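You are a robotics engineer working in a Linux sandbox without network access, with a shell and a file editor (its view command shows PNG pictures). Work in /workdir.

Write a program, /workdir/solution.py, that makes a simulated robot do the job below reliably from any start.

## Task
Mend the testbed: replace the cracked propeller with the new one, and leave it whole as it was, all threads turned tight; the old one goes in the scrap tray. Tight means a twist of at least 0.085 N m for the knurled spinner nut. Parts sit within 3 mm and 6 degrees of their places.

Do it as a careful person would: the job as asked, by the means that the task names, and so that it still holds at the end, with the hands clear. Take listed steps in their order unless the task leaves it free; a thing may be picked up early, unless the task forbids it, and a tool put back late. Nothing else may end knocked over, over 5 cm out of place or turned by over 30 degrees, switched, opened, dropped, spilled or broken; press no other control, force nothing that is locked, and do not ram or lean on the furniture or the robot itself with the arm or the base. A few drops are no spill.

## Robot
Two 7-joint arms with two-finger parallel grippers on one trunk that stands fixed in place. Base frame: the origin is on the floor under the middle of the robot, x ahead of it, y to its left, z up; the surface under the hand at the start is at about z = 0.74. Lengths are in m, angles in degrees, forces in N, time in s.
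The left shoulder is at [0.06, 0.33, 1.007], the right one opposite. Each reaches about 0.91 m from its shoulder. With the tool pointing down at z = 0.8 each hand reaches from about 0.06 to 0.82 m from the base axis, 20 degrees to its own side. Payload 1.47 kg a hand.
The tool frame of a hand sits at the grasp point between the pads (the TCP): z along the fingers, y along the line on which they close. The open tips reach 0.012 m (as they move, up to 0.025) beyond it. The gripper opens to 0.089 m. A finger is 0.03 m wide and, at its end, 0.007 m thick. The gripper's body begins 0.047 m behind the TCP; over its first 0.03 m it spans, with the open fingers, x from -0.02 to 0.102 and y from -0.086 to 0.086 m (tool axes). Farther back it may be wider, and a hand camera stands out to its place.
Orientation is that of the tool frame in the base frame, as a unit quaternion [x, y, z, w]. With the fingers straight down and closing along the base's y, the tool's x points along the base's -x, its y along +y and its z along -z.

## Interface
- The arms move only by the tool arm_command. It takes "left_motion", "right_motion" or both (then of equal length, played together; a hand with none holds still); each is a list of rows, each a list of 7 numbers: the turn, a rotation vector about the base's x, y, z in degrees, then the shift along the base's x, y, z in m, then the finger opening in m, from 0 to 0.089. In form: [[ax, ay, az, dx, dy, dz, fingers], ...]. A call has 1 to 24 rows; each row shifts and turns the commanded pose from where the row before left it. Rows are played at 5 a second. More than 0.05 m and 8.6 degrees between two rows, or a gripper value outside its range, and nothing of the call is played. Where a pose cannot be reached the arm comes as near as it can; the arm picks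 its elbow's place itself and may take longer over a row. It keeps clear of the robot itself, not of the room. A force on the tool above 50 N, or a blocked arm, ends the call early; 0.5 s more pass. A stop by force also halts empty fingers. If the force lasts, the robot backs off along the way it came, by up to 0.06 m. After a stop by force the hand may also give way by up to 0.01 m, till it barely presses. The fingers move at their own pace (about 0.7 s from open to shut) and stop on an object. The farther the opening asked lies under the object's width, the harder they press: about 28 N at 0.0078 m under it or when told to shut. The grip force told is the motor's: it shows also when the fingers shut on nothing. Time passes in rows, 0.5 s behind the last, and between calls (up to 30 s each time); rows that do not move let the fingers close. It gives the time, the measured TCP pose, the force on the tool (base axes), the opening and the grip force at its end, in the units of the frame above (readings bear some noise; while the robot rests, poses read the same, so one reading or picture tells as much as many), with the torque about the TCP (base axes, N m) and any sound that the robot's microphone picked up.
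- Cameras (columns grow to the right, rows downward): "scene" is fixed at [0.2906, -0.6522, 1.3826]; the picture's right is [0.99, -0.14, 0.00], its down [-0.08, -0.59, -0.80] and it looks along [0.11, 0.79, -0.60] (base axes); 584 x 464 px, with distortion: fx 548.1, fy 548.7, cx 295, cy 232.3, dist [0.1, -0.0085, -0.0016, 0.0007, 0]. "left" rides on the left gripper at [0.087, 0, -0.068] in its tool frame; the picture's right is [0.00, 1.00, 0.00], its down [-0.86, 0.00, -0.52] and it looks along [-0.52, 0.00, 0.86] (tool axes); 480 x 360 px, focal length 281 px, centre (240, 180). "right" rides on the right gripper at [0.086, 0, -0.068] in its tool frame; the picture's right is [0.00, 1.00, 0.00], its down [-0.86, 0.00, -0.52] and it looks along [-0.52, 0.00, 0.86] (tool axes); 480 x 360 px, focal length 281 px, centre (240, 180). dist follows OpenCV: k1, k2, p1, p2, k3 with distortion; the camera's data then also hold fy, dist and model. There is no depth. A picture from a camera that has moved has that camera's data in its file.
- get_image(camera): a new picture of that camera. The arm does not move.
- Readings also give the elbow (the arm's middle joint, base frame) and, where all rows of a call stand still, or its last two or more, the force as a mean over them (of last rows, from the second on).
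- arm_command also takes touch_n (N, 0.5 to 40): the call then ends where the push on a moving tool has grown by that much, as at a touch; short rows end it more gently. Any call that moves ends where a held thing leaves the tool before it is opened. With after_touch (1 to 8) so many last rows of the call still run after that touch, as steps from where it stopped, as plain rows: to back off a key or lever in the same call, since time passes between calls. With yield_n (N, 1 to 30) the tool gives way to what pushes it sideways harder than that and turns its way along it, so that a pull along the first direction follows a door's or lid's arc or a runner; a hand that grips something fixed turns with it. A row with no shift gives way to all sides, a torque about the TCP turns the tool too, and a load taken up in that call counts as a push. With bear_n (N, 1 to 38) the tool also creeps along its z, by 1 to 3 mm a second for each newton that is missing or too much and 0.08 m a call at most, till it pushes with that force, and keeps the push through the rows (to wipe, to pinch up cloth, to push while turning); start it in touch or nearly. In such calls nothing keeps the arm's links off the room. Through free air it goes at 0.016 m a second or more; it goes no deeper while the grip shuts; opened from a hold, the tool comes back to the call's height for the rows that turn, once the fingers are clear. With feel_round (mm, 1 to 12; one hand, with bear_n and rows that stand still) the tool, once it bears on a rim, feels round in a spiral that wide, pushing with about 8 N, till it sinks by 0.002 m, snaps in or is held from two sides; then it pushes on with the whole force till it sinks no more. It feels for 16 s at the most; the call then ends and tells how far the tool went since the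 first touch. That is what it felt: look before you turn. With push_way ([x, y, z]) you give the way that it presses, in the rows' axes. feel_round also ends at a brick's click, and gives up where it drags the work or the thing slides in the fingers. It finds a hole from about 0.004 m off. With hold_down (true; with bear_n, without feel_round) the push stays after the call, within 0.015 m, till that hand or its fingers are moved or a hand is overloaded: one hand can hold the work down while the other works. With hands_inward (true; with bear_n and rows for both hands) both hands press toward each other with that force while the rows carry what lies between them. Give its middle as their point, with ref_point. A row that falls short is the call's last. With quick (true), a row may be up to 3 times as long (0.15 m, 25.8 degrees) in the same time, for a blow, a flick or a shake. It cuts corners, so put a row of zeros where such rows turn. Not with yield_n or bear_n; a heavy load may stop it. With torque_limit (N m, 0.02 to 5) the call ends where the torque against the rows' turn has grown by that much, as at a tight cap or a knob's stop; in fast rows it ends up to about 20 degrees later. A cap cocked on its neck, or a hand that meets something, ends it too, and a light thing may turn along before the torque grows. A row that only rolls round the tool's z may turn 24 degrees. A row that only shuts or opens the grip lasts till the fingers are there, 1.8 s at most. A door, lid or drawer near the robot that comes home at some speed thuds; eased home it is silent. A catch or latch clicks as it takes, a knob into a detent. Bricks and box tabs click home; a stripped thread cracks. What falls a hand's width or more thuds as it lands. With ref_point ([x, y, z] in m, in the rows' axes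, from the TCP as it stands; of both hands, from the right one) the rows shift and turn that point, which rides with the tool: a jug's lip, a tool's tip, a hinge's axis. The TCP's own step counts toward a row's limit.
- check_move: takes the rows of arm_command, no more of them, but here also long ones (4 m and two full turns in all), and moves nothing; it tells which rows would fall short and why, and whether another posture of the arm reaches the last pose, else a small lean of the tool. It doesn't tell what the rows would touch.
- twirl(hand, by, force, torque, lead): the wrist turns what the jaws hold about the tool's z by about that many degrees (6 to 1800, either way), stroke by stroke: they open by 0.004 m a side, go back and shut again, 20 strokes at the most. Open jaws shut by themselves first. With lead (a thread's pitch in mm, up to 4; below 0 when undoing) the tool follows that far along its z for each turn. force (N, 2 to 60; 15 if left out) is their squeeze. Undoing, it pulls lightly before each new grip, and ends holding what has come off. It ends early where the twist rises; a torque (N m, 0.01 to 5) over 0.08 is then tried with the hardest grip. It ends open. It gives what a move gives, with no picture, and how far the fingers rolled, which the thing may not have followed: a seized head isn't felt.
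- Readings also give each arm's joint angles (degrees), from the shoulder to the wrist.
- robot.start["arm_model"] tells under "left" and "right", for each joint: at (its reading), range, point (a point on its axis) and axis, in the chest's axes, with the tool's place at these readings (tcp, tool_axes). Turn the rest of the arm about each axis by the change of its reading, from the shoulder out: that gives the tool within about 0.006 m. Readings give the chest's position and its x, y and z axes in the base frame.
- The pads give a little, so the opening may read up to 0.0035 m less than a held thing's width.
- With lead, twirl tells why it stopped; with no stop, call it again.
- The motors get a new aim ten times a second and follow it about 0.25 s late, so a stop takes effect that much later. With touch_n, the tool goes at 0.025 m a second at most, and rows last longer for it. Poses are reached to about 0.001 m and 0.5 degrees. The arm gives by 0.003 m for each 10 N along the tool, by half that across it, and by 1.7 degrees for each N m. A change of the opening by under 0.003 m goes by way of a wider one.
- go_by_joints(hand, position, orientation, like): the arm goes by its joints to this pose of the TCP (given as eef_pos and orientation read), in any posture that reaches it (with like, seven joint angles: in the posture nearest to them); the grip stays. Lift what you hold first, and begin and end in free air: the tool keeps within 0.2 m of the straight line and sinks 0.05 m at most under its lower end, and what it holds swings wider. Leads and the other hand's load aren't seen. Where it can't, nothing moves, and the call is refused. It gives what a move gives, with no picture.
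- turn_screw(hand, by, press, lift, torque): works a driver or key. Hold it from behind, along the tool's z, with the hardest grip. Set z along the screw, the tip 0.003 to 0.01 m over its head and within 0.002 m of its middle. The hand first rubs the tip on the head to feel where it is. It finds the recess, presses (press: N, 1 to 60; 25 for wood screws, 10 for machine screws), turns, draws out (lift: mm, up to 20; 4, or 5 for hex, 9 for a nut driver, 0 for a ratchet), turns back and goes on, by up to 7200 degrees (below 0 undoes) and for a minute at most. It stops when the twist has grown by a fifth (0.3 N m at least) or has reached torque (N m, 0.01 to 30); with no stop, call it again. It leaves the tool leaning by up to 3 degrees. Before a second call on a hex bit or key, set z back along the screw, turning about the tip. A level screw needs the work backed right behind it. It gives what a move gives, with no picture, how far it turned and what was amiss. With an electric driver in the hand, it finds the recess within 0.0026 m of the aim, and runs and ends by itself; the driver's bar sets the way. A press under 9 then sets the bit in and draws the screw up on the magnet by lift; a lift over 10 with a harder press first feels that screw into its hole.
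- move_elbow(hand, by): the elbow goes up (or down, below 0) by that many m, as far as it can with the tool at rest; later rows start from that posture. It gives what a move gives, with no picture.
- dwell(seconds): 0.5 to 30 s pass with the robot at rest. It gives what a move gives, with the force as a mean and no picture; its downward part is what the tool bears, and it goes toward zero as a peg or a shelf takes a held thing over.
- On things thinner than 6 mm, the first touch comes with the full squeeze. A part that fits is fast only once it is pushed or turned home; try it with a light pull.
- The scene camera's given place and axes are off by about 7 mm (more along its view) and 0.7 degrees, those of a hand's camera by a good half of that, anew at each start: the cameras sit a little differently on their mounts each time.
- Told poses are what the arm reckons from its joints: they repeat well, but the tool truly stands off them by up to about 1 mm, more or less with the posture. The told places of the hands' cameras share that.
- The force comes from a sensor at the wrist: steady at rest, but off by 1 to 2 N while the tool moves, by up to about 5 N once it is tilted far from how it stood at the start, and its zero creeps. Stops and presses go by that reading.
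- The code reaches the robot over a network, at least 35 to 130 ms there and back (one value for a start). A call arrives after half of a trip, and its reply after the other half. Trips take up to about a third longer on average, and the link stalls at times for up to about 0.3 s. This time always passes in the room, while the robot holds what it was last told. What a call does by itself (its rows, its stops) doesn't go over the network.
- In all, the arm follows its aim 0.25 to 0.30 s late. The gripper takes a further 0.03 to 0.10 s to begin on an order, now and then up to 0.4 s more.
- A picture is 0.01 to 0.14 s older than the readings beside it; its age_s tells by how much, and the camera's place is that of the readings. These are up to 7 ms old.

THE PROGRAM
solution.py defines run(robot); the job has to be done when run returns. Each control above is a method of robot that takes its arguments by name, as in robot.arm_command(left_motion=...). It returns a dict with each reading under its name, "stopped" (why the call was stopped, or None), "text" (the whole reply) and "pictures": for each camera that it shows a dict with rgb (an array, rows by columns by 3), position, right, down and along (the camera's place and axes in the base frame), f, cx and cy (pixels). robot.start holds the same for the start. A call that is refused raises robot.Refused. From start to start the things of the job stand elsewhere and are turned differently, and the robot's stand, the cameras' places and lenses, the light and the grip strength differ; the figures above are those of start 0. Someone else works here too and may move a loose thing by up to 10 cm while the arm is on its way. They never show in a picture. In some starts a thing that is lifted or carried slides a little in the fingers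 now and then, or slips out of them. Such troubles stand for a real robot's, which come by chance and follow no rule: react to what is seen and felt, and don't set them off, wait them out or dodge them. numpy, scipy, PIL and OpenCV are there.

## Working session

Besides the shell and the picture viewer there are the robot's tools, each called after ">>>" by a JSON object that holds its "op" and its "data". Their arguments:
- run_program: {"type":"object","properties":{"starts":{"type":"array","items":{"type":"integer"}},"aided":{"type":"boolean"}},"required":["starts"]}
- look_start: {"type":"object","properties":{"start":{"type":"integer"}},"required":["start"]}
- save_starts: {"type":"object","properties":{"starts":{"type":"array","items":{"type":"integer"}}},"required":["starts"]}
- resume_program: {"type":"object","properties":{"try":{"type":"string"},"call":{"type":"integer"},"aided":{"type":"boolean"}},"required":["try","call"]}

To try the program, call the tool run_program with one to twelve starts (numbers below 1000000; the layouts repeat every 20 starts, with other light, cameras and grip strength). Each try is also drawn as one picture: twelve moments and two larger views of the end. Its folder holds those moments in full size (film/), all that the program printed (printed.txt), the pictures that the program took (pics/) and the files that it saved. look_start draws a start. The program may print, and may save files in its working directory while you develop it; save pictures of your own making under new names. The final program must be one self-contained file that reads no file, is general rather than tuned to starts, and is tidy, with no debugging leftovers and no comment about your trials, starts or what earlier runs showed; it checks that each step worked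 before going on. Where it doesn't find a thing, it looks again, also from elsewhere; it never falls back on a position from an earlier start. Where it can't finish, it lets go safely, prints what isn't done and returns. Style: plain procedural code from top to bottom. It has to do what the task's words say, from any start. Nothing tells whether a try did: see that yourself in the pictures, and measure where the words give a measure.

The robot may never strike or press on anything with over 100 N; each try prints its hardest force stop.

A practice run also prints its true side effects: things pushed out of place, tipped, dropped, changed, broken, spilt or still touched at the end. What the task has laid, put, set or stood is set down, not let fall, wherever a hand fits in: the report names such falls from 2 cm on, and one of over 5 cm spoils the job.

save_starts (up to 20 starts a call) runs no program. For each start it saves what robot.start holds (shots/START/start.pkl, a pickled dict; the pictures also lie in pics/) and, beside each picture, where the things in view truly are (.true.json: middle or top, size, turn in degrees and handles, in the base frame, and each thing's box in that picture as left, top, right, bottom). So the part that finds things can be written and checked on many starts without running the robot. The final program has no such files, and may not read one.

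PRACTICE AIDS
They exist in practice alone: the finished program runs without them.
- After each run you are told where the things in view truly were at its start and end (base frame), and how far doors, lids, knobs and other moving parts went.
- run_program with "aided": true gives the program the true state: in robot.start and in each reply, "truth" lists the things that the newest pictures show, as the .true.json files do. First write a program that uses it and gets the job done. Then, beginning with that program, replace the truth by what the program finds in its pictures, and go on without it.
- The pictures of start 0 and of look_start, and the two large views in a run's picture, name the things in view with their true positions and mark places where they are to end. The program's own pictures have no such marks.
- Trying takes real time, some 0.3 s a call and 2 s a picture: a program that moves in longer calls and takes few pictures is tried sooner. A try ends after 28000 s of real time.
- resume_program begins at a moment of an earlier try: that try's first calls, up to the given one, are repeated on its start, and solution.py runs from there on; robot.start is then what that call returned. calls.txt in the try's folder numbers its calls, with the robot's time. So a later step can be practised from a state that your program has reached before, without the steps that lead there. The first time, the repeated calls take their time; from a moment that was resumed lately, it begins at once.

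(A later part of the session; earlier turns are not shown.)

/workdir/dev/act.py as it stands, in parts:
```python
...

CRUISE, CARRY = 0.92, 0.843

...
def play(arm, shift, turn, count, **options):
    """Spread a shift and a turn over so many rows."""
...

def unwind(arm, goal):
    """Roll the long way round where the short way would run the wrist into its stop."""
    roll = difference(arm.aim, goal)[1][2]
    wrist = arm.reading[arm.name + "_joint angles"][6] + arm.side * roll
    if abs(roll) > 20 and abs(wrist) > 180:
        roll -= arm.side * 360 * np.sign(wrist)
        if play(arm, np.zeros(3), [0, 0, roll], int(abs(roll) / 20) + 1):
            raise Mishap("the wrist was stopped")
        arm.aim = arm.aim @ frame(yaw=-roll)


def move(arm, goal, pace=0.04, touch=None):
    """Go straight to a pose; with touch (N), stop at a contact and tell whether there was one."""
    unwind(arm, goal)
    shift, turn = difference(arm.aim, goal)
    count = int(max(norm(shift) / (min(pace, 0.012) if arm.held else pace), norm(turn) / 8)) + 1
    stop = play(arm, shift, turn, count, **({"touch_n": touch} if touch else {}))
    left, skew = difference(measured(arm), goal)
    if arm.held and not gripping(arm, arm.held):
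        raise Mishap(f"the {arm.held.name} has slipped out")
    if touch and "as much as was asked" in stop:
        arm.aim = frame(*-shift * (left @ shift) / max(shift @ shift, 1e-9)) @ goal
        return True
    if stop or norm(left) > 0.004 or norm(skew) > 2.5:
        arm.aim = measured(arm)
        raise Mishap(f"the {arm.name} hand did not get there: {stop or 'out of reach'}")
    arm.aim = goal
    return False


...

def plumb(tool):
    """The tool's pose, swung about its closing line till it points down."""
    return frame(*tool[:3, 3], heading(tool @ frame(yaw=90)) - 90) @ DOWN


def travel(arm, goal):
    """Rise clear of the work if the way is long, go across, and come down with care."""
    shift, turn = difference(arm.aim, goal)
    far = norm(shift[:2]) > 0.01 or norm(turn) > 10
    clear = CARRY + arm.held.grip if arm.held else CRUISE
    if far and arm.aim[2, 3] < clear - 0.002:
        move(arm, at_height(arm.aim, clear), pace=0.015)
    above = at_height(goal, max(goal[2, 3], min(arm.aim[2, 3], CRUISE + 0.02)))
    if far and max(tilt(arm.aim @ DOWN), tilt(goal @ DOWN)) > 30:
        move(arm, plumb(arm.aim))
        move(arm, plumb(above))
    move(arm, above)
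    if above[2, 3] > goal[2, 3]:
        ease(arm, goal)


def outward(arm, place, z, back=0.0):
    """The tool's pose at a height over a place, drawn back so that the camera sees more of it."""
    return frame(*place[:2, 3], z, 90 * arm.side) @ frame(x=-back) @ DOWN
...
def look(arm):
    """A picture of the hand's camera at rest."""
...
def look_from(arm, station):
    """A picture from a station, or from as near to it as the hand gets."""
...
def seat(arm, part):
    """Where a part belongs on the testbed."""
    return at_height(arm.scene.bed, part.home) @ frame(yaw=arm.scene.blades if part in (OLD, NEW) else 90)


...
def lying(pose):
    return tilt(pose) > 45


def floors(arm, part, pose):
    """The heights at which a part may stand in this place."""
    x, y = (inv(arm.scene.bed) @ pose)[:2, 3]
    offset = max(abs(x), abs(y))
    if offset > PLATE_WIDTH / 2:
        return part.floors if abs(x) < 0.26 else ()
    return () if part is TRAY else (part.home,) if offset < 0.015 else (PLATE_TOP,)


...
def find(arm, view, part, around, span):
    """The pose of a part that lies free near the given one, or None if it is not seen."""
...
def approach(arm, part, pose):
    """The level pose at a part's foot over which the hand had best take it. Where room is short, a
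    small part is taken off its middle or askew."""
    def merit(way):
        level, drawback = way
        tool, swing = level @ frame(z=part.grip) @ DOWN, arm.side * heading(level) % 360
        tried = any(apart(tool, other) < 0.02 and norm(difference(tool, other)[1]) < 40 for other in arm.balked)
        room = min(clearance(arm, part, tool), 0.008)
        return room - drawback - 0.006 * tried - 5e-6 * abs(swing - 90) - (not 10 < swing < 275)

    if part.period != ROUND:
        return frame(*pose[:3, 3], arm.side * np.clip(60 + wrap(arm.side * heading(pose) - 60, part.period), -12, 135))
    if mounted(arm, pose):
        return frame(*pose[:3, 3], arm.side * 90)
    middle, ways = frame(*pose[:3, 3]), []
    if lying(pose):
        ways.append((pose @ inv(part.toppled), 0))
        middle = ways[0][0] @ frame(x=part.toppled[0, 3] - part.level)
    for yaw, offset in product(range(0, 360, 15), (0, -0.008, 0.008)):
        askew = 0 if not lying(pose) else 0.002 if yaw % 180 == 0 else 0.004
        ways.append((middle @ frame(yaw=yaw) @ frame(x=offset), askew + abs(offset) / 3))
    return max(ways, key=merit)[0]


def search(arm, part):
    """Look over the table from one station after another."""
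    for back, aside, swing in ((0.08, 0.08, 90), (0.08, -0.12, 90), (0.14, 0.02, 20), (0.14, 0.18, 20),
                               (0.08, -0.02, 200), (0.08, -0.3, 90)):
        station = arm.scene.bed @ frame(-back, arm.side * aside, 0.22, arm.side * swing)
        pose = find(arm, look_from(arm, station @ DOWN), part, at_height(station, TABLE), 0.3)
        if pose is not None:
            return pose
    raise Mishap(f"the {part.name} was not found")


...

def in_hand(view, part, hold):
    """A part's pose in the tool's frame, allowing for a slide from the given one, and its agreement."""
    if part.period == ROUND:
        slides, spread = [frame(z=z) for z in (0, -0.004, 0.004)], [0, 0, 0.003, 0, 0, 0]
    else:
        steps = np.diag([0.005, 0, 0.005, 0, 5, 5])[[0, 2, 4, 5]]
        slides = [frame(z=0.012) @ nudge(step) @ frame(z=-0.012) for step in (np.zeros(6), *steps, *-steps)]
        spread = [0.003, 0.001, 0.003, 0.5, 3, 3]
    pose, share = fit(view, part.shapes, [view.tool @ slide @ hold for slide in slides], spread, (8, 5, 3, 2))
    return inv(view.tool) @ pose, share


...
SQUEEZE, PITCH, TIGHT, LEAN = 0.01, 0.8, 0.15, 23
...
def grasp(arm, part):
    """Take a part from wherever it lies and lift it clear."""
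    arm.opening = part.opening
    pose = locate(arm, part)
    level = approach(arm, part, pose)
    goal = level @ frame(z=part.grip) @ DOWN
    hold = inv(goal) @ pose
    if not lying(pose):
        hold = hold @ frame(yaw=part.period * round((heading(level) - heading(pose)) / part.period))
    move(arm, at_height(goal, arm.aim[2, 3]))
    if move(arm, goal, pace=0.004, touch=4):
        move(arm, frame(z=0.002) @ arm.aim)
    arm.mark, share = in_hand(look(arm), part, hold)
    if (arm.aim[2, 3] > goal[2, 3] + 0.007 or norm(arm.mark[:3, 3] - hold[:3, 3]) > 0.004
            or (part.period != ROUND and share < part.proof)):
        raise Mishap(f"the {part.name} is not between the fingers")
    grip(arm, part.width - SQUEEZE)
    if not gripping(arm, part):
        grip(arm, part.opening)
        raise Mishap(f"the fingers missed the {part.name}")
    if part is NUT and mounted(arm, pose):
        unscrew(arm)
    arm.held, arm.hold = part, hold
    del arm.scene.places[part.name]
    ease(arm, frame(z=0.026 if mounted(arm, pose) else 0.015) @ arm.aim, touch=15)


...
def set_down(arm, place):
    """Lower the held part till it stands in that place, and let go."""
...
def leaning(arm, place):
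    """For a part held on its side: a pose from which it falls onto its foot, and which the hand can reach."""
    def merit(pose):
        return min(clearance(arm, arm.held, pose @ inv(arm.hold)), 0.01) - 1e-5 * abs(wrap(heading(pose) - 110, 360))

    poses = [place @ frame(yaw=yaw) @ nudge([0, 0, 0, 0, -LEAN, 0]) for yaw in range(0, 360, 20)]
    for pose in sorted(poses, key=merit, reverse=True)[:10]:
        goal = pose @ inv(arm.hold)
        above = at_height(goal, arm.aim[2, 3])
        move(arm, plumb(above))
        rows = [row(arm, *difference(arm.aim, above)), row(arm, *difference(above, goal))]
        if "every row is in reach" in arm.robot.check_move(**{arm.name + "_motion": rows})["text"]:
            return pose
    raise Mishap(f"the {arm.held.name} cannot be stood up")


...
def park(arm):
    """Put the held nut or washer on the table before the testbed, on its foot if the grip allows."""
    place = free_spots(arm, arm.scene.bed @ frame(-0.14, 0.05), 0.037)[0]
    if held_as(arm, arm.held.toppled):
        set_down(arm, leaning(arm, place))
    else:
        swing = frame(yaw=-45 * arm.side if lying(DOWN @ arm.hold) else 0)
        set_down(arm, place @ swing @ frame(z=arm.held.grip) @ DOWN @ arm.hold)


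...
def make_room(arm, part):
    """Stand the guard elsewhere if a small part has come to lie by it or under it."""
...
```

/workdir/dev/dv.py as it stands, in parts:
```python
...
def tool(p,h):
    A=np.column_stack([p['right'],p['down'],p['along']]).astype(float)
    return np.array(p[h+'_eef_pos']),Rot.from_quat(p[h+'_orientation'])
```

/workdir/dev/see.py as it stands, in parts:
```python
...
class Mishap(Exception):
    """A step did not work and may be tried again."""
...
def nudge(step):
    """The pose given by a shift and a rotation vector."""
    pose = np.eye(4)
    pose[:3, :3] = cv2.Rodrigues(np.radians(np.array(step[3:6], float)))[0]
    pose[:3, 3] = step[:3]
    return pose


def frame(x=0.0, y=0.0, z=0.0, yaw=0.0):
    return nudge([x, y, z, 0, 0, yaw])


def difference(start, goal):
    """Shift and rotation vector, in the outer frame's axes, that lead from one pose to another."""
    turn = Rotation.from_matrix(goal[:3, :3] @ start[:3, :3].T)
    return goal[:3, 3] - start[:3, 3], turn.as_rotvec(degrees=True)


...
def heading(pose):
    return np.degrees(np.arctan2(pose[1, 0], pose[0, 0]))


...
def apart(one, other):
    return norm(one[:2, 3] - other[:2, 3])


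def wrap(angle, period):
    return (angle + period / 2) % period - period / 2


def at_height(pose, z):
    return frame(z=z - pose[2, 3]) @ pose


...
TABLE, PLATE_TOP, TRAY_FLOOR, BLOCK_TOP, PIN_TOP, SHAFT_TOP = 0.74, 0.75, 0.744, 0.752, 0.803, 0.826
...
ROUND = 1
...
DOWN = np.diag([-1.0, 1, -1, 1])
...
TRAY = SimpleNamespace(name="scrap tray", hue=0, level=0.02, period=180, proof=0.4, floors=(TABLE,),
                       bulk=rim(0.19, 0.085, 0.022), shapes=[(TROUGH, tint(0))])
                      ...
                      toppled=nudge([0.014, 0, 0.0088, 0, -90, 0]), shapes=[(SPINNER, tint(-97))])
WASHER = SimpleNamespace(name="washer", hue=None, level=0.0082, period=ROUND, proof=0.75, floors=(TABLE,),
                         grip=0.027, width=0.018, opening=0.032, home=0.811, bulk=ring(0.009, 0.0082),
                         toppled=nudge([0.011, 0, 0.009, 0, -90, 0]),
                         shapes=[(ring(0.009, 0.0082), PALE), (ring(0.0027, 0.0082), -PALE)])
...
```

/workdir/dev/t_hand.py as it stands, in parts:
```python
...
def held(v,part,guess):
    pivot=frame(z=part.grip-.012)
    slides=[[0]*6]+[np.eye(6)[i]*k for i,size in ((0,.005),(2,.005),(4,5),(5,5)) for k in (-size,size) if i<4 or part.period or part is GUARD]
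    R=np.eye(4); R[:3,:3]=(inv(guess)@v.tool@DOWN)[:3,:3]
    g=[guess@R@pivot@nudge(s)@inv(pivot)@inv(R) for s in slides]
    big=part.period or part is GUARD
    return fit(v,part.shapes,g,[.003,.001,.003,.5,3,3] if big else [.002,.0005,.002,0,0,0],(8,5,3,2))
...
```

```bash
cd /workdir; for s in 6 7 17 18 12 16 13 19; do echo -n "$s: "; awk '/leaning/{n=0;on=1} on&&/check/{n++} on&&/->/{print n,$3,$4,$6; on=0}' runs/024_start$s/out.txt | tr '\n' ';'; echo; done
cd dev; python3 - <<'E'
s=open('act.py').read()
def rep(a,b,n=1):
    global s
    assert s.count(a)==n,(a,s.count(a))
    s=s.replace(a,b)
a=s.index('def unwind('); b=s.index('def move(')
s=s[:a]+'''def plumb(tool):
    """The tool's pose, swung about its closing line till it points down."""
    return frame(*tool[:3, 3], heading(tool @ frame(yaw=90)) - 90) @ DOWN


def swing(arm, tool):
    """How far the hand is turned toward its own side, counted within the wrist's range."""
    return (arm.side * heading(plumb(tool) @ DOWN) + 35) % 360 - 35


def unwind(arm, goal):
    """Roll the long way round where the short way would wind the wrist up."""
    roll = difference(arm.aim, goal)[1][2]
    wound = arm.reading[arm.name + "_joint angles"][6] + WRIST_MIDDLE + arm.side * roll
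    turns = round((swing(arm, goal) - wound) / 360)
    if abs(roll) > 20 and turns:
        roll += arm.side * 360 * turns
        if play(arm, np.zeros(3), [0, 0, roll], int(abs(roll) / 20) + 1):
            raise Mishap("the wrist was stopped")
        arm.aim = arm.aim @ frame(yaw=-roll)


'''+s[b:]
rep('''def plumb(tool):
    """The tool's pose, swung about its closing line till it points down."""
    return frame(*tool[:3, 3], heading(tool @ frame(yaw=90)) - 90) @ DOWN


def travel''','''def travel''')
rep("CRUISE, CARRY = 0.92, 0.843","CRUISE, CARRY, WRIST_MIDDLE = 0.92, 0.843, 140")
rep('''        tool, swing = level @ frame(z=part.grip) @ DOWN, arm.side * heading(level) % 360
''','''        tool = level @ frame(z=part.grip) @ DOWN
''')
rep('''        return room - drawback - 0.006 * tried - 5e-6 * abs(swing - 90) - (not 10 < swing < 275)
''','''        return room - drawback - 0.006 * tried - 5e-6 * abs(swing(arm, tool) - 90) - (not 10 < swing(arm, tool) < 275)
''')
rep("0.002 if yaw % 180 == 0 else 0.004","0.005 if yaw % 180 == 0 else 0.0065")
rep('''        ways.append((pose @ inv(part.toppled), 0))
''','''        ways.append((footing(part, pose), 0))
''')
rep('''def floors(arm''','''def footing(part, pose):
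    """The level pose under a part that stands or lies."""
    return pose @ inv(part.toppled) if lying(pose) else pose


def floors(arm''')
rep('''        return part.floors if abs(x) < 0.26 else ()
''','''        return part.floors if np.hypot(x, y) < (0.3 if part.period == ROUND else 0.45) else ()
''')
a=s.index('def search('); b=s.index('def in_hand(')
s=s[:a]+'''def search(arm, part, first):
    """Look over the table from one station after another."""
    stations = [(0.08, 0.08, 90), (0.08, -0.12, 90), (0.14, 0.02, 20), (0.14, 0.18, 20), (0.08, -0.02, 200),
                (0.08, -0.3, 90)]
    for back, aside, turn in stations[first:] + stations[:first]:
        station = arm.scene.bed @ frame(-back, arm.side * aside, 0.22, arm.side * turn)
        pose = find(arm, look_from(arm, station @ DOWN), part, at_height(station, TABLE), 0.3)
        if pose is not None:
            return pose
    raise Mishap(f"the {part.name} was not found")


def locate(arm, part):
    """Hover over a part till it is seen where it was seen before; its pose."""
    places = arm.scene.places
    hover = frame(x=-0.03, z=0.16) if part is TRAY else frame(z=part.grip + 0.035)
    if part is WASHER:
        places.setdefault(part.name, seat(arm, part))
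    for tries in range(6):
        if part.name not in places:
            places[part.name] = search(arm, part, max(tries - 1, 0))
        if part.period == ROUND:
            make_room(arm, part)
        travel(arm, approach(arm, part, places[part.name]) @ hover @ DOWN)
        last = places.pop(part.name)
        pose = find(arm, look(arm), part, last, 0.12)
        if pose is not None:
            places[part.name] = pose
            if apart(last, pose) < 0.009 and abs(wrap(heading(last) - heading(pose), part.period)) < 20:
                return pose
    raise Mishap(f"the {part.name} could not be made out")


'''+s[b:]
rep('''    move(arm, at_height(goal, arm.aim[2, 3]))
    if move(arm, goal, pace=0.004, touch=4):
        move(arm, frame(z=0.002) @ arm.aim)
    arm.mark, share = in_hand(look(arm), part, hold)
    if (arm.aim[2, 3] > goal[2, 3] + 0.007 or norm(arm.mark[:3, 3] - hold[:3, 3]) > 0.004
            or (part.period != ROUND and share < part.proof)):
        raise Mishap(f"the {part.name} is not between the fingers")
''','''    travel(arm, at_height(goal, arm.aim[2, 3]))
    if move(arm, goal, pace=0.004, touch=4):
        move(arm, frame(z=0.002) @ arm.aim)
    if arm.aim[2, 3] > goal[2, 3] + 0.007:
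        raise Mishap(f"the fingers do not get down to the {part.name}")
    if not lying(pose):
        arm.mark, share = in_hand(look(arm), part, hold)
        if norm(arm.mark[:3, 3] - hold[:3, 3]) > 0.004 or (part.period != ROUND and share < part.proof):
            raise Mishap(f"the {part.name} is not between the fingers")
''')
rep('''    arm.held, arm.hold = part, hold
''','''    arm.held, arm.hold, arm.balked = part, hold, []
''')
rep('''nudge([0, 0, 0, 0, -LEAN, 0]) for yaw in range(0, 360, 20)]
    for pose in sorted(poses, key=merit, reverse=True)[:10]:''','''nudge([0, 0, 0, 0, -LEAN, 0]) for yaw in range(-70, 181, 20)]
    for pose in sorted(poses, key=merit, reverse=True):''')
rep('''        swing = frame(yaw=-45 * arm.side if lying(DOWN @ arm.hold) else 0)
        set_down(arm, place @ swing @ frame(z=arm.held.grip) @ DOWN @ arm.hold)
''','''        poses = [place @ frame(z=arm.held.grip, yaw=yaw) @ DOWN @ arm.hold for yaw in range(-70, 161, 10)]
        set_down(arm, min(poses, key=lambda pose: abs(wrap(heading(footing(arm.held, pose)) - 90, 360))))
''')
open('act.py','w').write(s)
s=open('see.py').read()
rep("period=ROUND, proof=0.75,","period=ROUND, proof=0.82,")
open('see.py','w').write(s)
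E
sed -n '/^def recover/,/^def attempt/p' act.py
```

```text
6: 
7: 1 (0.2697 0.0493 y110.0;1 (0.2677 0.0493 y110.0;
17: 
18: 1 (0.4210 0.1507 y110.0;
12: 
16: 2 (0.2699 0.0500 y150.0;
13: 1 [-143. 49.] [-177.;
19: 
def recover(arm):
    """After a mishap get clear of the work. A part that is caught is let go; a small one that is
    free is parked, so as to grip it anew."""
    call(arm, "dwell", seconds=2)
    arm.aim, part = measured(arm), arm.held
    if part and not gripping(arm, part):
        arm.held = None
    if not arm.held:
        grip(arm, max(arm.opening, part.opening if part else NUT.opening))
    if arm.aim[2, 3] < CRUISE and move(arm, frame(z=0.025) @ arm.aim, pace=0.002, touch=7) and arm.held:
        release(arm, arm.aim @ arm.hold)
    if arm.held and part.period == ROUND:
        park(arm)


def attempt(step, arm, *arguments):
```

```bash
cd /workdir; ls; ls dev; wc -l dev/see.py dev/act.py; cat dev/build.py; cat dev/debug.py; cat dev/slips.py dev/args.py
```

```text
dev
m.png
pics
runs
shots
solution.py
start0
act.py
act_v1.py
act_v2.py
aided.py
args.py
base.py
build.py
cal0.pkl
cal1.pkl
core.py
debug.py
drop_nut.py
dv.py
dw.py
fit_fingers.py
fit_guard.py
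fit_rest.py
mont.py
mount.pkl
see.py
see_v0.py
slips.py
t_act.py
t_act2.py
t_cal.py
t_find.py
t_first.py
t_free.py
t_g.py
t_hand.py
t_lie.py
t_wash.py
tw.py
  299 dev/see.py
  665 dev/act.py
  964 total
import sys
D='/workdir/dev/'
s=open(D+'see.py').read().rstrip('\n')+'\n\n\n'+open(D+'act.py').read().split('\n',1)[1]
if len(sys.argv)>1:
    s+=open(D+'debug.py').read()
    for f in sys.argv[2:]: s+=open(D+f).read()
open('/workdir/solution.py','w').write(s)
print(len(s.split('\n')),'lines; longest',max(map(len,s.split('\n'))))


# ================================================================ DEBUG TAIL
import pickle as _pickle, builtins as _b, time as _time, traceback as _tb
np.set_printoptions(suppress=True, precision=1, linewidth=200)
_S = {'n': 0, 'truth': {}, 'clock': 0}
_NAME = {'guard': 'wire guard', 'nut': 'knurled spinner nut', 'washer': 'thick washer'}
def _log(*a):
    with open('out.txt', 'a') as f: _b.print('%6.1f' % _S['clock'], *a, file=f)
def print(*a):
    _log('PRINT', *a); _b.print(*a)
class _Rec:
    def __init__(self, robot): self.robot = robot; self.start = robot.start; self.Refused = robot.Refused
    def __getattr__(self, name):
        def call(**kw):
            r = getattr(self.robot, name)(**kw); _S['n'] += 1
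            _S['clock'] = r.get('clock', _S['clock'])
            _S['truth'] = {**_S['truth'], **{t['name']: t for t in r.get('truth', [])}}
            h = kw.get('hand') or ('left' if 'left_motion' in kw else 'right')
            extra = [l.replace("the force on the tool changed by as much as was asked; the commanded pose now lies on the row's line, as far along as the tool got", 'touch') for l in r.get('text', '').split('\n') if l and not l.startswith(('left_', 'right_', 'chest', 'clock', 'left joints', 'right joints'))]
            if name == 'check_move': _log('   check', extra)
            elif extra and name != 'get_image':
                _log('   #%d' % _S['n'], name, r[h + '_eef_pos'], 'w', r[h + '_grip_width'], 'F', r[h + '_ft_force'], [e[:170] for e in extra], [round(a) for a in r[h + '_joint angles']] if name == 'twirl' else '')
            if name == 'get_image': _S['pic'] = r['pictures'][kw['camera']]
            return r
        return call
def _true(part):
    t = _S['truth'].get(_NAME.get(part.name, part.name))
    return t and frame(*t['centre'][:2], t['foot_top_z'][0], t['yaw'])
def _p(pose, part=None):
    if pose is None: return 'None'
    s = '(%.4f %.4f %.4f y%.1f t%.1f)' % (*pose[:3, 3], heading(pose), tilt(pose))
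    T = part and _true(part)
    if T is not None: s += ' err %s y%.1f' % ((pose[:3, 3] - T[:3, 3]) * 1000, wrap(heading(pose) - heading(T), part.period))
    t = part and _S['truth'].get(_NAME.get(part.name, part.name))
    if t and t['tilt'] > 3: s += ' TRUE %s y%s t%s' % (t['centre'], t['yaw'], t['tilt'])
    return s
_fit = fit
def fit(*a, **k):
    r = _fit(*a, **k); _S['share'] = r[1]; return r
_look = look
def look(arm):
    v = _look(arm); n = 'v%03d' % _S['n']; _S['view'] = n
    _pickle.dump(dict(pic=_S['pic'], correction=arm.correction, tool=v.tool, bed=arm.scene.bed, hold=arm.hold, held=arm.held and arm.held.name, hand=arm.name, truth=_S['truth']), open(n + '.pkl', 'wb'))
    cv2.imwrite(n + '.png', _S['pic']['rgb'][..., ::-1])
    return v
_find = find
def find(arm, view, part, *a):
    t = _time.process_time(); r = _find(arm, view, part, *a)
    _S['share'] = 0 if r is None else agreement(view, part.shapes, r)
    _log('   find', _S['view'], part.name, _p(r, part), 'q %.2f' % _S['share'], '%.1fs' % (_time.process_time() - t)); return r
_find_axis = find_axis
def find_axis(arm, view):
    _find_axis(arm, view); _log('   axis', _S['view'], _p(arm.scene.bed), 'q %.2f' % _S['share'])
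_in_hand = in_hand
def in_hand(view, part, hold):
    r = _in_hand(view, part, hold); d, a = difference(hold, r[0])
    _log('   hand', _S['view'], part.name, 'd', d * 1000, a, 'q %.2f' % r[1], _p(view.tool @ r[0], part)); return r
def _trace(name):
    f = globals()[name]
    def g(arm, *a):
        _log('#%d' % _S['n'], name, arm.name, *[getattr(x, 'name', '') for x in a])
        r = f(arm, *a)
        if name in ('find_testbed', 'leaning'): _log('   ->', _p(r))
        if name == 'free_spots': _log('   ->', (inv(arm.scene.bed) @ r[0])[:2, 3] * 1000, len(r), np.min([(inv(arm.scene.bed) @ q)[:2, 3] for q in r], 0) * 1000, np.max([(inv(arm.scene.bed) @ q)[:2, 3] for q in r], 0) * 1000)
        if name in ('sits', 'in_tray'): _log('   ->', r)
        if name == 'calibrate': _log('   ->', _p(arm.scene.bed), np.r_[difference(np.eye(4), arm.correction)] * [1000, 1000, 1000, 1, 1, 1])
        return r
    globals()[name] = g
for _n in 'find_testbed calibrate free_spots search grasp set_down insert leaning screw_on recover let_go withdraw'.split(): _trace(_n)
_run = run
def run(robot):
    try: _run(_Rec(robot))
    except Exception:
        _log(_tb.format_exc()); raise
_approach = approach
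def approach(arm, part, pose):
    r = _approach(arm, part, pose)
    if part.period == ROUND and not mounted(arm, pose):
        key = (round(heading(r)), round(clearance(arm, part, r @ frame(z=part.grip) @ DOWN) * 1000), round(apart(r, pose @ frame(z=part.level)) * 1000))
        if key != _S.get('way') and (key[0] != 90 or key[1] < 8): _log('   way yaw %d room %d off %d' % key)
        _S['way'] = key
    return r
_move = move
def move(arm, goal, *a, **k):
    try: return _move(arm, goal, *a, **k)
    except Mishap as e:
        if 'get there' in str(e):
            d, t = difference(measured(arm), goal); _log('   miss', d * 1000, t, 'F', arm.reading[arm.name + '_ft_force'], 'goal', _p(goal @ DOWN), [round(x) for x in arm.reading[arm.name + '_joint angles']])
        raise

import random as _random, os as _os
_rnd = _random.Random(_os.urandom(8))
_call = call
def call(arm, control, **kw):
    key = arm.name + '_motion'
    if control == 'arm_command' and arm.held and 'touch_n' not in kw and 'bear_n' not in kw and _LEFT.get(arm.held.name, 0) > 0:
        rows = kw[key]
        for k, r in enumerate(rows):
            if _rnd.random() < norm(r[3:6]) * _RATE[arm.held.name]:
                _LEFT[arm.held.name] -= 1
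                loose = r[:6] + [arm.held.width + 0.003]
                _call(arm, control, **{key: rows[:min(k, 22)] + [loose, loose]})
                m = measured(arm)
                _log('DROP', arm.held.name, 'at', (inv(arm.scene.bed) @ m @ arm.hold)[:3, 3] * 1000)
                _S['dropped'] = arm.held
                _call(arm, control, **{key: [[0] * 6 + [r[6]]] * 4})
                return 'the held thing left the tool'
    return _call(arm, control, **kw)
_find2 = find
def find(arm, view, part, *a):
    t = _S['truth'].get(_NAME.get(part.name, part.name))
    r = _find2(arm, view, part, *a)
    if _S.get('dropped') is part and r is not None:
        _S['dropped'] = None
        _log('LANDED', part.name, (np.array(t['centre']) - arm.scene.bed[:3, 3]) * 1000, 'yaw', t['yaw'], 'tilt', t['tilt'])
    return r
_LEFT = {'nut': 5, 'washer': 3}; _RATE = {'nut': 7, 'washer': 5}
```

```bash
cd /workdir; cat dev/see.py
```

```text
"""Replace the cracked propeller of the motor testbed.

The left hand handles guard, nut and washer, the right hand the propellers. Things are found in the
hand cameras by laying their known outlines on the edges of a picture. Poses are 4 x 4 matrices in
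the base frame, lengths are in m and angles in degrees; a part's origin is the middle of its foot.
"""
from itertools import product
from types import SimpleNamespace

import cv2
import numpy as np
from numpy.linalg import inv, norm
from scipy.ndimage import gaussian_filter1d
from scipy.optimize import least_squares
from scipy.spatial.transform import Rotation


class Mishap(Exception):
    """A step did not work and may be tried again."""


class Defeat(Exception):
    """The job cannot be finished."""


# ---------------------------------------------------------------- geometry

def nudge(step):
    """The pose given by a shift and a rotation vector."""
    pose = np.eye(4)
    pose[:3, :3] = cv2.Rodrigues(np.radians(np.array(step[3:6], float)))[0]
    pose[:3, 3] = step[:3]
    return pose


def frame(x=0.0, y=0.0, z=0.0, yaw=0.0):
    return nudge([x, y, z, 0, 0, yaw])


def difference(start, goal):
    """Shift and rotation vector, in the outer frame's axes, that lead from one pose to another."""
    turn = Rotation.from_matrix(goal[:3, :3] @ start[:3, :3].T)
    return goal[:3, 3] - start[:3, 3], turn.as_rotvec(degrees=True)


def mean_pose(poses):
    return poses[0] @ nudge(np.mean([np.r_[difference(np.eye(4), inv(poses[0]) @ pose)] for pose in poses], 0))


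def apply(pose, points):
    return points @ pose[:3, :3].T + pose[:3, 3]


def heading(pose):
    return np.degrees(np.arctan2(pose[1, 0], pose[0, 0]))


def tilt(pose):
    return np.degrees(np.arccos(np.clip(pose[2, 2], -1, 1)))


def apart(one, other):
    return norm(one[:2, 3] - other[:2, 3])


def wrap(angle, period):
    return (angle + period / 2) % period - period / 2


def at_height(pose, z):
    return frame(z=z - pose[2, 3]) @ pose


def ring(radius, z, x=0.0, y=0.0):
    turn = np.linspace(0, 2 * np.pi, 41)
    return np.c_[x + radius * np.cos(turn), y + radius * np.sin(turn), np.full(41, z)]


def rim(length, width, z, x=0.0, y=0.0):
    circle = np.c_[np.cos(np.arange(0, 2 * np.pi, 0.03)), np.sin(np.arange(0, 2 * np.pi, 0.03))]
    square = circle / np.abs(circle).max(1, keepdims=True)
    return np.c_[square * [length / 2, width / 2] + [x, y], np.full(len(square), z)]


def turned(*profile):
    return np.vstack([ring(radius, z) for radius, z in profile])


def slab(length, width, radius, *levels):
    return np.vstack([ring(radius, z, i * (length / 2 - radius), j * (width / 2 - radius))
                      for z in levels for i in (-1, 1) for j in (-1, 1)])


# ---------------------------------------------------------------- the things
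# A shape is a convex body with the colour weights that are higher inside it, or a wire with None.
# level: height of the coloured body; period: the turn that leaves a thing alike; proof: the least
# agreement with a picture that counts as seen; floors: what it may stand on; grip: TCP over the
# foot; width, opening: its own and the fingers' there; home: height of its foot on the testbed;
# bulk: points that the hand must keep clear of; toppled: its pose when it lies on its side.

TABLE, PLATE_TOP, TRAY_FLOOR, BLOCK_TOP, PIN_TOP, SHAFT_TOP = 0.74, 0.75, 0.744, 0.752, 0.803, 0.826
PLATE_WIDTH, WIRE_RADIUS, WIDEST = 0.1888, 0.0012, 0.089
ROUND = 1
PALE = np.ones(3) / 3
DOWN = np.diag([-1.0, 1, -1, 1])


def tint(hue):
    return np.cos(np.radians(hue - np.array([0, 120, 240])))


def propeller(name, hue, floor):
    blade = np.array([[9, 5.1, 7.4], [18, 7.7, 8], [30, 10.4, 8.4], [45, 9.8, 7.7], [60, 7.9, 7], [70, 5, 6.6],
                      [75.9, 1.6, 5.6], [75.9, -1.5, 5.4], [70, -4.2, 4.4], [60, -5.3, 4.2], [45, -6.1, 3],
                      [30, -6.3, 1.7], [9, -3.5, 2.1]]) / 1000
    return SimpleNamespace(name=name, hue=hue, level=0.005, period=180, proof=0.45, floors=(TABLE, floor),
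                           grip=0.0265, width=0.0144, opening=0.032, home=0.802, bulk=rim(0.152, 0.02, 0.009),
                           shapes=[(blade, tint(hue)), (blade * [-1, -1, 1], tint(hue))])


FINGERS = [(np.array([(x, side * y, z) for x in (-0.015, 0.015) for y in (0.0463, 0.052) for z in (0, 0.0101)]
                     + [(x, side * 0.044, z) for x in (-0.0135, 0.0135) for z in (-0.02, 0.0095)]), -PALE)
           for side in (-1, 1)]
WIRES = ([ring(0.043, 0.0605), ring(0.07, 0.0605), ring(0.092, 0.042), ring(0.092, 0.022)]
         + [apply(frame(yaw=yaw), np.array([[0.02, 0, 0.0607], [0.081, 0, 0.0607], [0.094, 0, 0.045]]))
            for yaw in range(0, 360, 45)])
EYELETS = [(ring(0.0052, 0.0017, x, y), None) for x in (-0.063, 0.063) for y in (-0.063, 0.063)]
KNOB = turned((0.012, 0.0646), (0.012, 0.0794), (0.0112, 0.0813), (0.0093, 0.0821))
SPINNER = turned((0.0087, 0.0008), (0.0088, 0.011), (0.0073, 0.016), (0.0052, 0.019), (0.0019, 0.0226))
TROUGH = np.vstack([slab(0.185, 0.08, 0.0085, 0), slab(0.19, 0.085, 0.0085, 0.0218)])

FIXTURES = np.vstack([rim(PLATE_WIDTH, PLATE_WIDTH, 0.01), ring(0.018, 0.06), ring(0.003, 0.086),
                      rim(0.024, 0.052, 0.035, 0, 0.042), rim(0.03, 0.026, 0.02, 0.035, -0.032)]
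                     + [ring(0.006, 0.063, x, y) for x in (-0.063, 0.063) for y in (-0.063, 0.063)])
CAGE = np.vstack(WIRES + [KNOB] + [wire for wire, _ in EYELETS])

PLATE = SimpleNamespace(name="testbed", hue=-141, level=0.01, period=90, proof=0.3,
                        shapes=[(slab(PLATE_WIDTH, PLATE_WIDTH, 0.01, 0.0011, 0.01), tint(-141) - PALE / 2)])
TRAY = SimpleNamespace(name="scrap tray", hue=0, level=0.02, period=180, proof=0.4, floors=(TABLE,),
                       bulk=rim(0.19, 0.085, 0.022), shapes=[(TROUGH, tint(0))])
GUARD = SimpleNamespace(name="guard", hue=18, level=0.073, period=90, proof=0.3, floors=(TABLE,),
                        grip=0.089, width=0.024, opening=0.05, home=0.792, bulk=CAGE,
                        shapes=[(KNOB, tint(18))] + [(wire, None) for wire in WIRES] + EYELETS)
NUT = SimpleNamespace(name="nut", hue=-97, level=0.009, period=ROUND, proof=0.48, floors=(TABLE,),
                      grip=0.0275, width=0.0175, opening=0.034, home=0.819, bulk=SPINNER,
                      toppled=nudge([0.014, 0, 0.0088, 0, -90, 0]), shapes=[(SPINNER, tint(-97))])
WASHER = SimpleNamespace(name="washer", hue=None, level=0.0082, period=ROUND, proof=0.82, floors=(TABLE,),
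                         grip=0.027, width=0.018, opening=0.032, home=0.811, bulk=ring(0.009, 0.0082),
                         toppled=nudge([0.011, 0, 0.009, 0, -90, 0]),
                         shapes=[(ring(0.009, 0.0082), PALE), (ring(0.0027, 0.0082), -PALE)])
OLD = propeller("cracked propeller", 47, TRAY_FLOOR)
NEW = propeller("new propeller", 125, BLOCK_TOP)
LOOSE = (TRAY, GUARD, NUT, WASHER, OLD, NEW)


# ---------------------------------------------------------------- pictures

def balance(rgb):
    """Colours as multiples of the table's, which is the commonest pale colour."""
    some = rgb[::3, ::3].reshape(-1, 3) + 1.0
    cast = np.log(some[:, [0, 2]] / some[:, [1]])
    count, reds, blues = np.histogram2d(*cast.T, 50, [[-0.4, 0.6], [-0.7, 0.3]], weights=some.min(1) ** 2)
    i, j = np.unravel_index(cv2.GaussianBlur(count, (0, 0), 1).argmax(), count.shape)
    table = norm(cast - [reds[i] + 0.01, blues[j] + 0.01], axis=1) < 0.08
    return (rgb / np.percentile(some[table], 75, axis=0)).astype(np.float32)


def make_view(picture, correction):
    told = np.eye(4)
    told[:3, :3] = Rotation.from_matrix(np.array([picture[k] for k in ("right", "down", "along")]).T).as_matrix()
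    told[:3, 3] = picture["position"]
    return SimpleNamespace(rgb=balance(picture["rgb"]), told=told, camera=told @ correction, f=picture["f"],
                           centre=np.array([picture["cx"], picture["cy"]]) - 0.5)


def pixels(view, points):
    """Where points, given in the camera's frame, lie in the picture."""
    return points[..., :2] / np.maximum(points[..., 2:], 0.01) * view.f + view.centre


def plan(view, around, z, span, cell):
    """The picture laid onto a level square: the cells' places and colours, black where out of view."""
    offsets = np.arange(-span, span, cell)
    x, y = np.meshgrid(around[0, 3] + offsets, around[1, 3] + offsets)
    places = np.dstack([x, y, np.full_like(x, z)])
    grid = pixels(view, apply(inv(view.camera), places)).clip(-9, 9999).astype(np.float32)
    return places, cv2.remap(view.rgb, grid, None, cv2.INTER_LINEAR)


def chroma(rgb):
    """Hue and saturation."""
    colour = rgb @ tint(0) + 1j * (rgb @ tint(90))
    return np.angle(colour, deg=True), np.abs(colour) / (rgb.max(-1) + 0.05)


def contour(view, shapes, pose):
    """Points on the outlines and wires, their normals in the picture and their colour weights."""
    points, normals, weights = [], [], []
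    for corners, weight in shapes:
        flat = pixels(view, apply(pose, corners))
        if weight is not None:
            order = cv2.convexHull(flat.astype(np.float32), returnPoints=False)[:, 0]
            order = np.r_[order, order[0]]
            corners, flat = corners[order], flat[order]
        sides = np.diff(flat, axis=0)
        run = np.r_[0, np.cumsum(norm(sides, axis=1))]
        marks = np.linspace(0, run[-1], int(np.clip(run[-1] / 3, 16, 150)), endpoint=False) + 0.3
        index = np.clip(np.searchsorted(run, marks) - 1, 0, len(sides) - 1)
        points.append(np.column_stack([np.interp(marks, run, column) for column in corners.T]))
        normals.append(sides[index, ::-1] * [1, -1] / np.diff(run)[index, None].clip(1e-9))
        weights.append(np.tile(np.zeros(3) if weight is None else weight, (len(marks), 1)))
    return np.vstack(points), np.vstack(normals), np.vstack(weights)


def match(view, shapes, pose, reach):
    """For each contour point the clearest edge or wire within reach (pixels), and how clear it is (0 to 1)."""
    points, normals, weights = contour(view, shapes, pose)
    depth, flat = apply(pose, points)[:, 2:], pixels(view, apply(pose, points))
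    along = np.arange(-reach - 8, reach + 8.1, 0.5)
    grid = (flat[:, None] + along[:, None] * normals[:, None]).clip(-9, 9999).astype(np.float32)
    profile = cv2.remap(view.rgb, grid, None, cv2.INTER_LINEAR, borderMode=cv2.BORDER_REPLICATE)
    slope = gaussian_filter1d(profile, 1.6, axis=1, order=1)
    rows, middle = np.arange(len(flat))[:, None], np.flatnonzero(np.abs(along) <= reach + 0.5)
    half = np.rint(2 * WIRE_RADIUS * view.f / depth.clip(0.06)).astype(int).clip(3, 12)
    change = norm(slope, axis=2)
    wire = np.minimum(change[rows, middle - half], change[rows, middle + half])
    edge = -np.einsum("ntc,nc->nt", slope[:, middle], weights)
    response = np.where(weights.any(1)[:, None], edge, wire)
    best = response[:, 1:-1].argmax(1)
    before, peak, after = response[rows, best[:, None] + np.arange(3)].T
    best = best + np.clip((after - before) / np.maximum(4 * peak - 2 * before - 2 * after, 1e-9), -0.5, 0.5)
    in_view = (np.abs(flat - view.centre) < view.centre - 3).all(1)
    return points, normals, flat, best / 2 - reach, np.clip(40 * peak - 0.2, 0, 1) * in_view


def solve(terms, spread, reaches):
    """The parameters, of the given prior spread, that lay each (view, shapes, placing) on its edges."""
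    free = np.diag(spread)[:, np.array(spread) > 0]
    scaled = np.zeros(free.shape[1])
    for reach in reaches:
        matches = [match(view, shapes, placing(free @ scaled), reach) for view, shapes, placing in terms]

        def misses(trial):
            costs = [trial]
            for (view, _, placing), (points, normals, flat, offset, clear) in zip(terms, matches):
                moved = pixels(view, apply(placing(free @ trial), points)) - flat
                miss = ((moved * normals).sum(1) - offset) * 4 / reach
                costs.append(np.sign(miss) * np.sqrt(clear * np.log1p(miss ** 2)))
            return np.concatenate(costs)

        scaled = least_squares(misses, scaled, max_nfev=8).x
    return free @ scaled


def agreement(view, shapes, pose):
    """The share of the contour that lies on a clear edge or wire."""
    *_, offset, clear = match(view, shapes, inv(view.camera) @ pose, 3)
    return np.mean(clear * np.exp(-(offset / 1.5) ** 2))


def fit(view, shapes, guesses, spread, reaches=(6, 3, 2)):
    """Refine each guess within the spread (in the part's axes); the best pose and its agreement."""
    poses = []
    for guess in guesses:
        seen = inv(view.camera) @ guess
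        poses.append(guess @ nudge(solve([(view, shapes, lambda step: seen @ nudge(step))], spread, reaches)))
    shares = [agreement(view, shapes, pose) for pose in poses]
    return poses[np.argmax(shares)], max(shares)


def spot(view, part, around, z, span):
    """Rough poses of the likeliest patches, by colour and footprint, for a part whose foot is at z."""
    bodies = [corners for corners, weight in part.shapes if weight is not None]
    size = max(norm(corners[:, :2], axis=1).max() for corners in bodies)
    cell = 0.002 if size > 0.05 else 0.001
    places, rgb = plan(view, around, z + part.level, span + size, cell)
    hue, saturation = chroma(rgb)
    half = int(size / cell) + 6
    scores, yaws = [], range(0, part.period, 5)
    for yaw in yaws:
        prints = np.zeros((len(bodies), 2 * half + 1, 2 * half + 1), np.float32)
        for canvas, corners in zip(prints, bodies):
            outline = np.rint(apply(frame(yaw=yaw), corners)[:, :2] / cell * (0.85 if size < 0.05 else 1)) + half
            cv2.fillConvexPoly(canvas, cv2.convexHull(outline.astype(np.int32)), 1)
        if part.hue is None:
            face, hole = prints[0] - cv2.dilate(prints[1], np.ones((3, 3))), prints[1]
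            pale = np.log(rgb.min(2) + 0.1)
            mean, square, centre = (cv2.filter2D(image, -1, kernel / kernel.sum())
                                    for image, kernel in ((pale, face), (pale ** 2, face), (pale, hole)))
            scores.append(mean - centre - 2 * np.sqrt(np.abs(square - mean ** 2)) + 0.3)
        else:
            body = prints.max(0)
            rim = cv2.dilate(body, np.ones((11, 11))) - cv2.dilate(body, np.ones((5, 5)))
            coloured = (np.abs(wrap(hue - part.hue, 360)) < 13) & (saturation > 0.2)
            scores.append(cv2.filter2D(coloured.astype(np.float32), -1, body / body.sum() - rim / rim.sum()))
    best = np.max(scores, 0)
    rows, columns = np.nonzero((best == cv2.dilate(best, np.ones((half, half)))) & (best > 0.25))
    return [frame(*places[i, j, :2], z, yaws[np.argmax([score[i, j] for score in scores])])
            for i, j in sorted(zip(rows, columns), key=lambda cell: -best[cell])[:4]]
```

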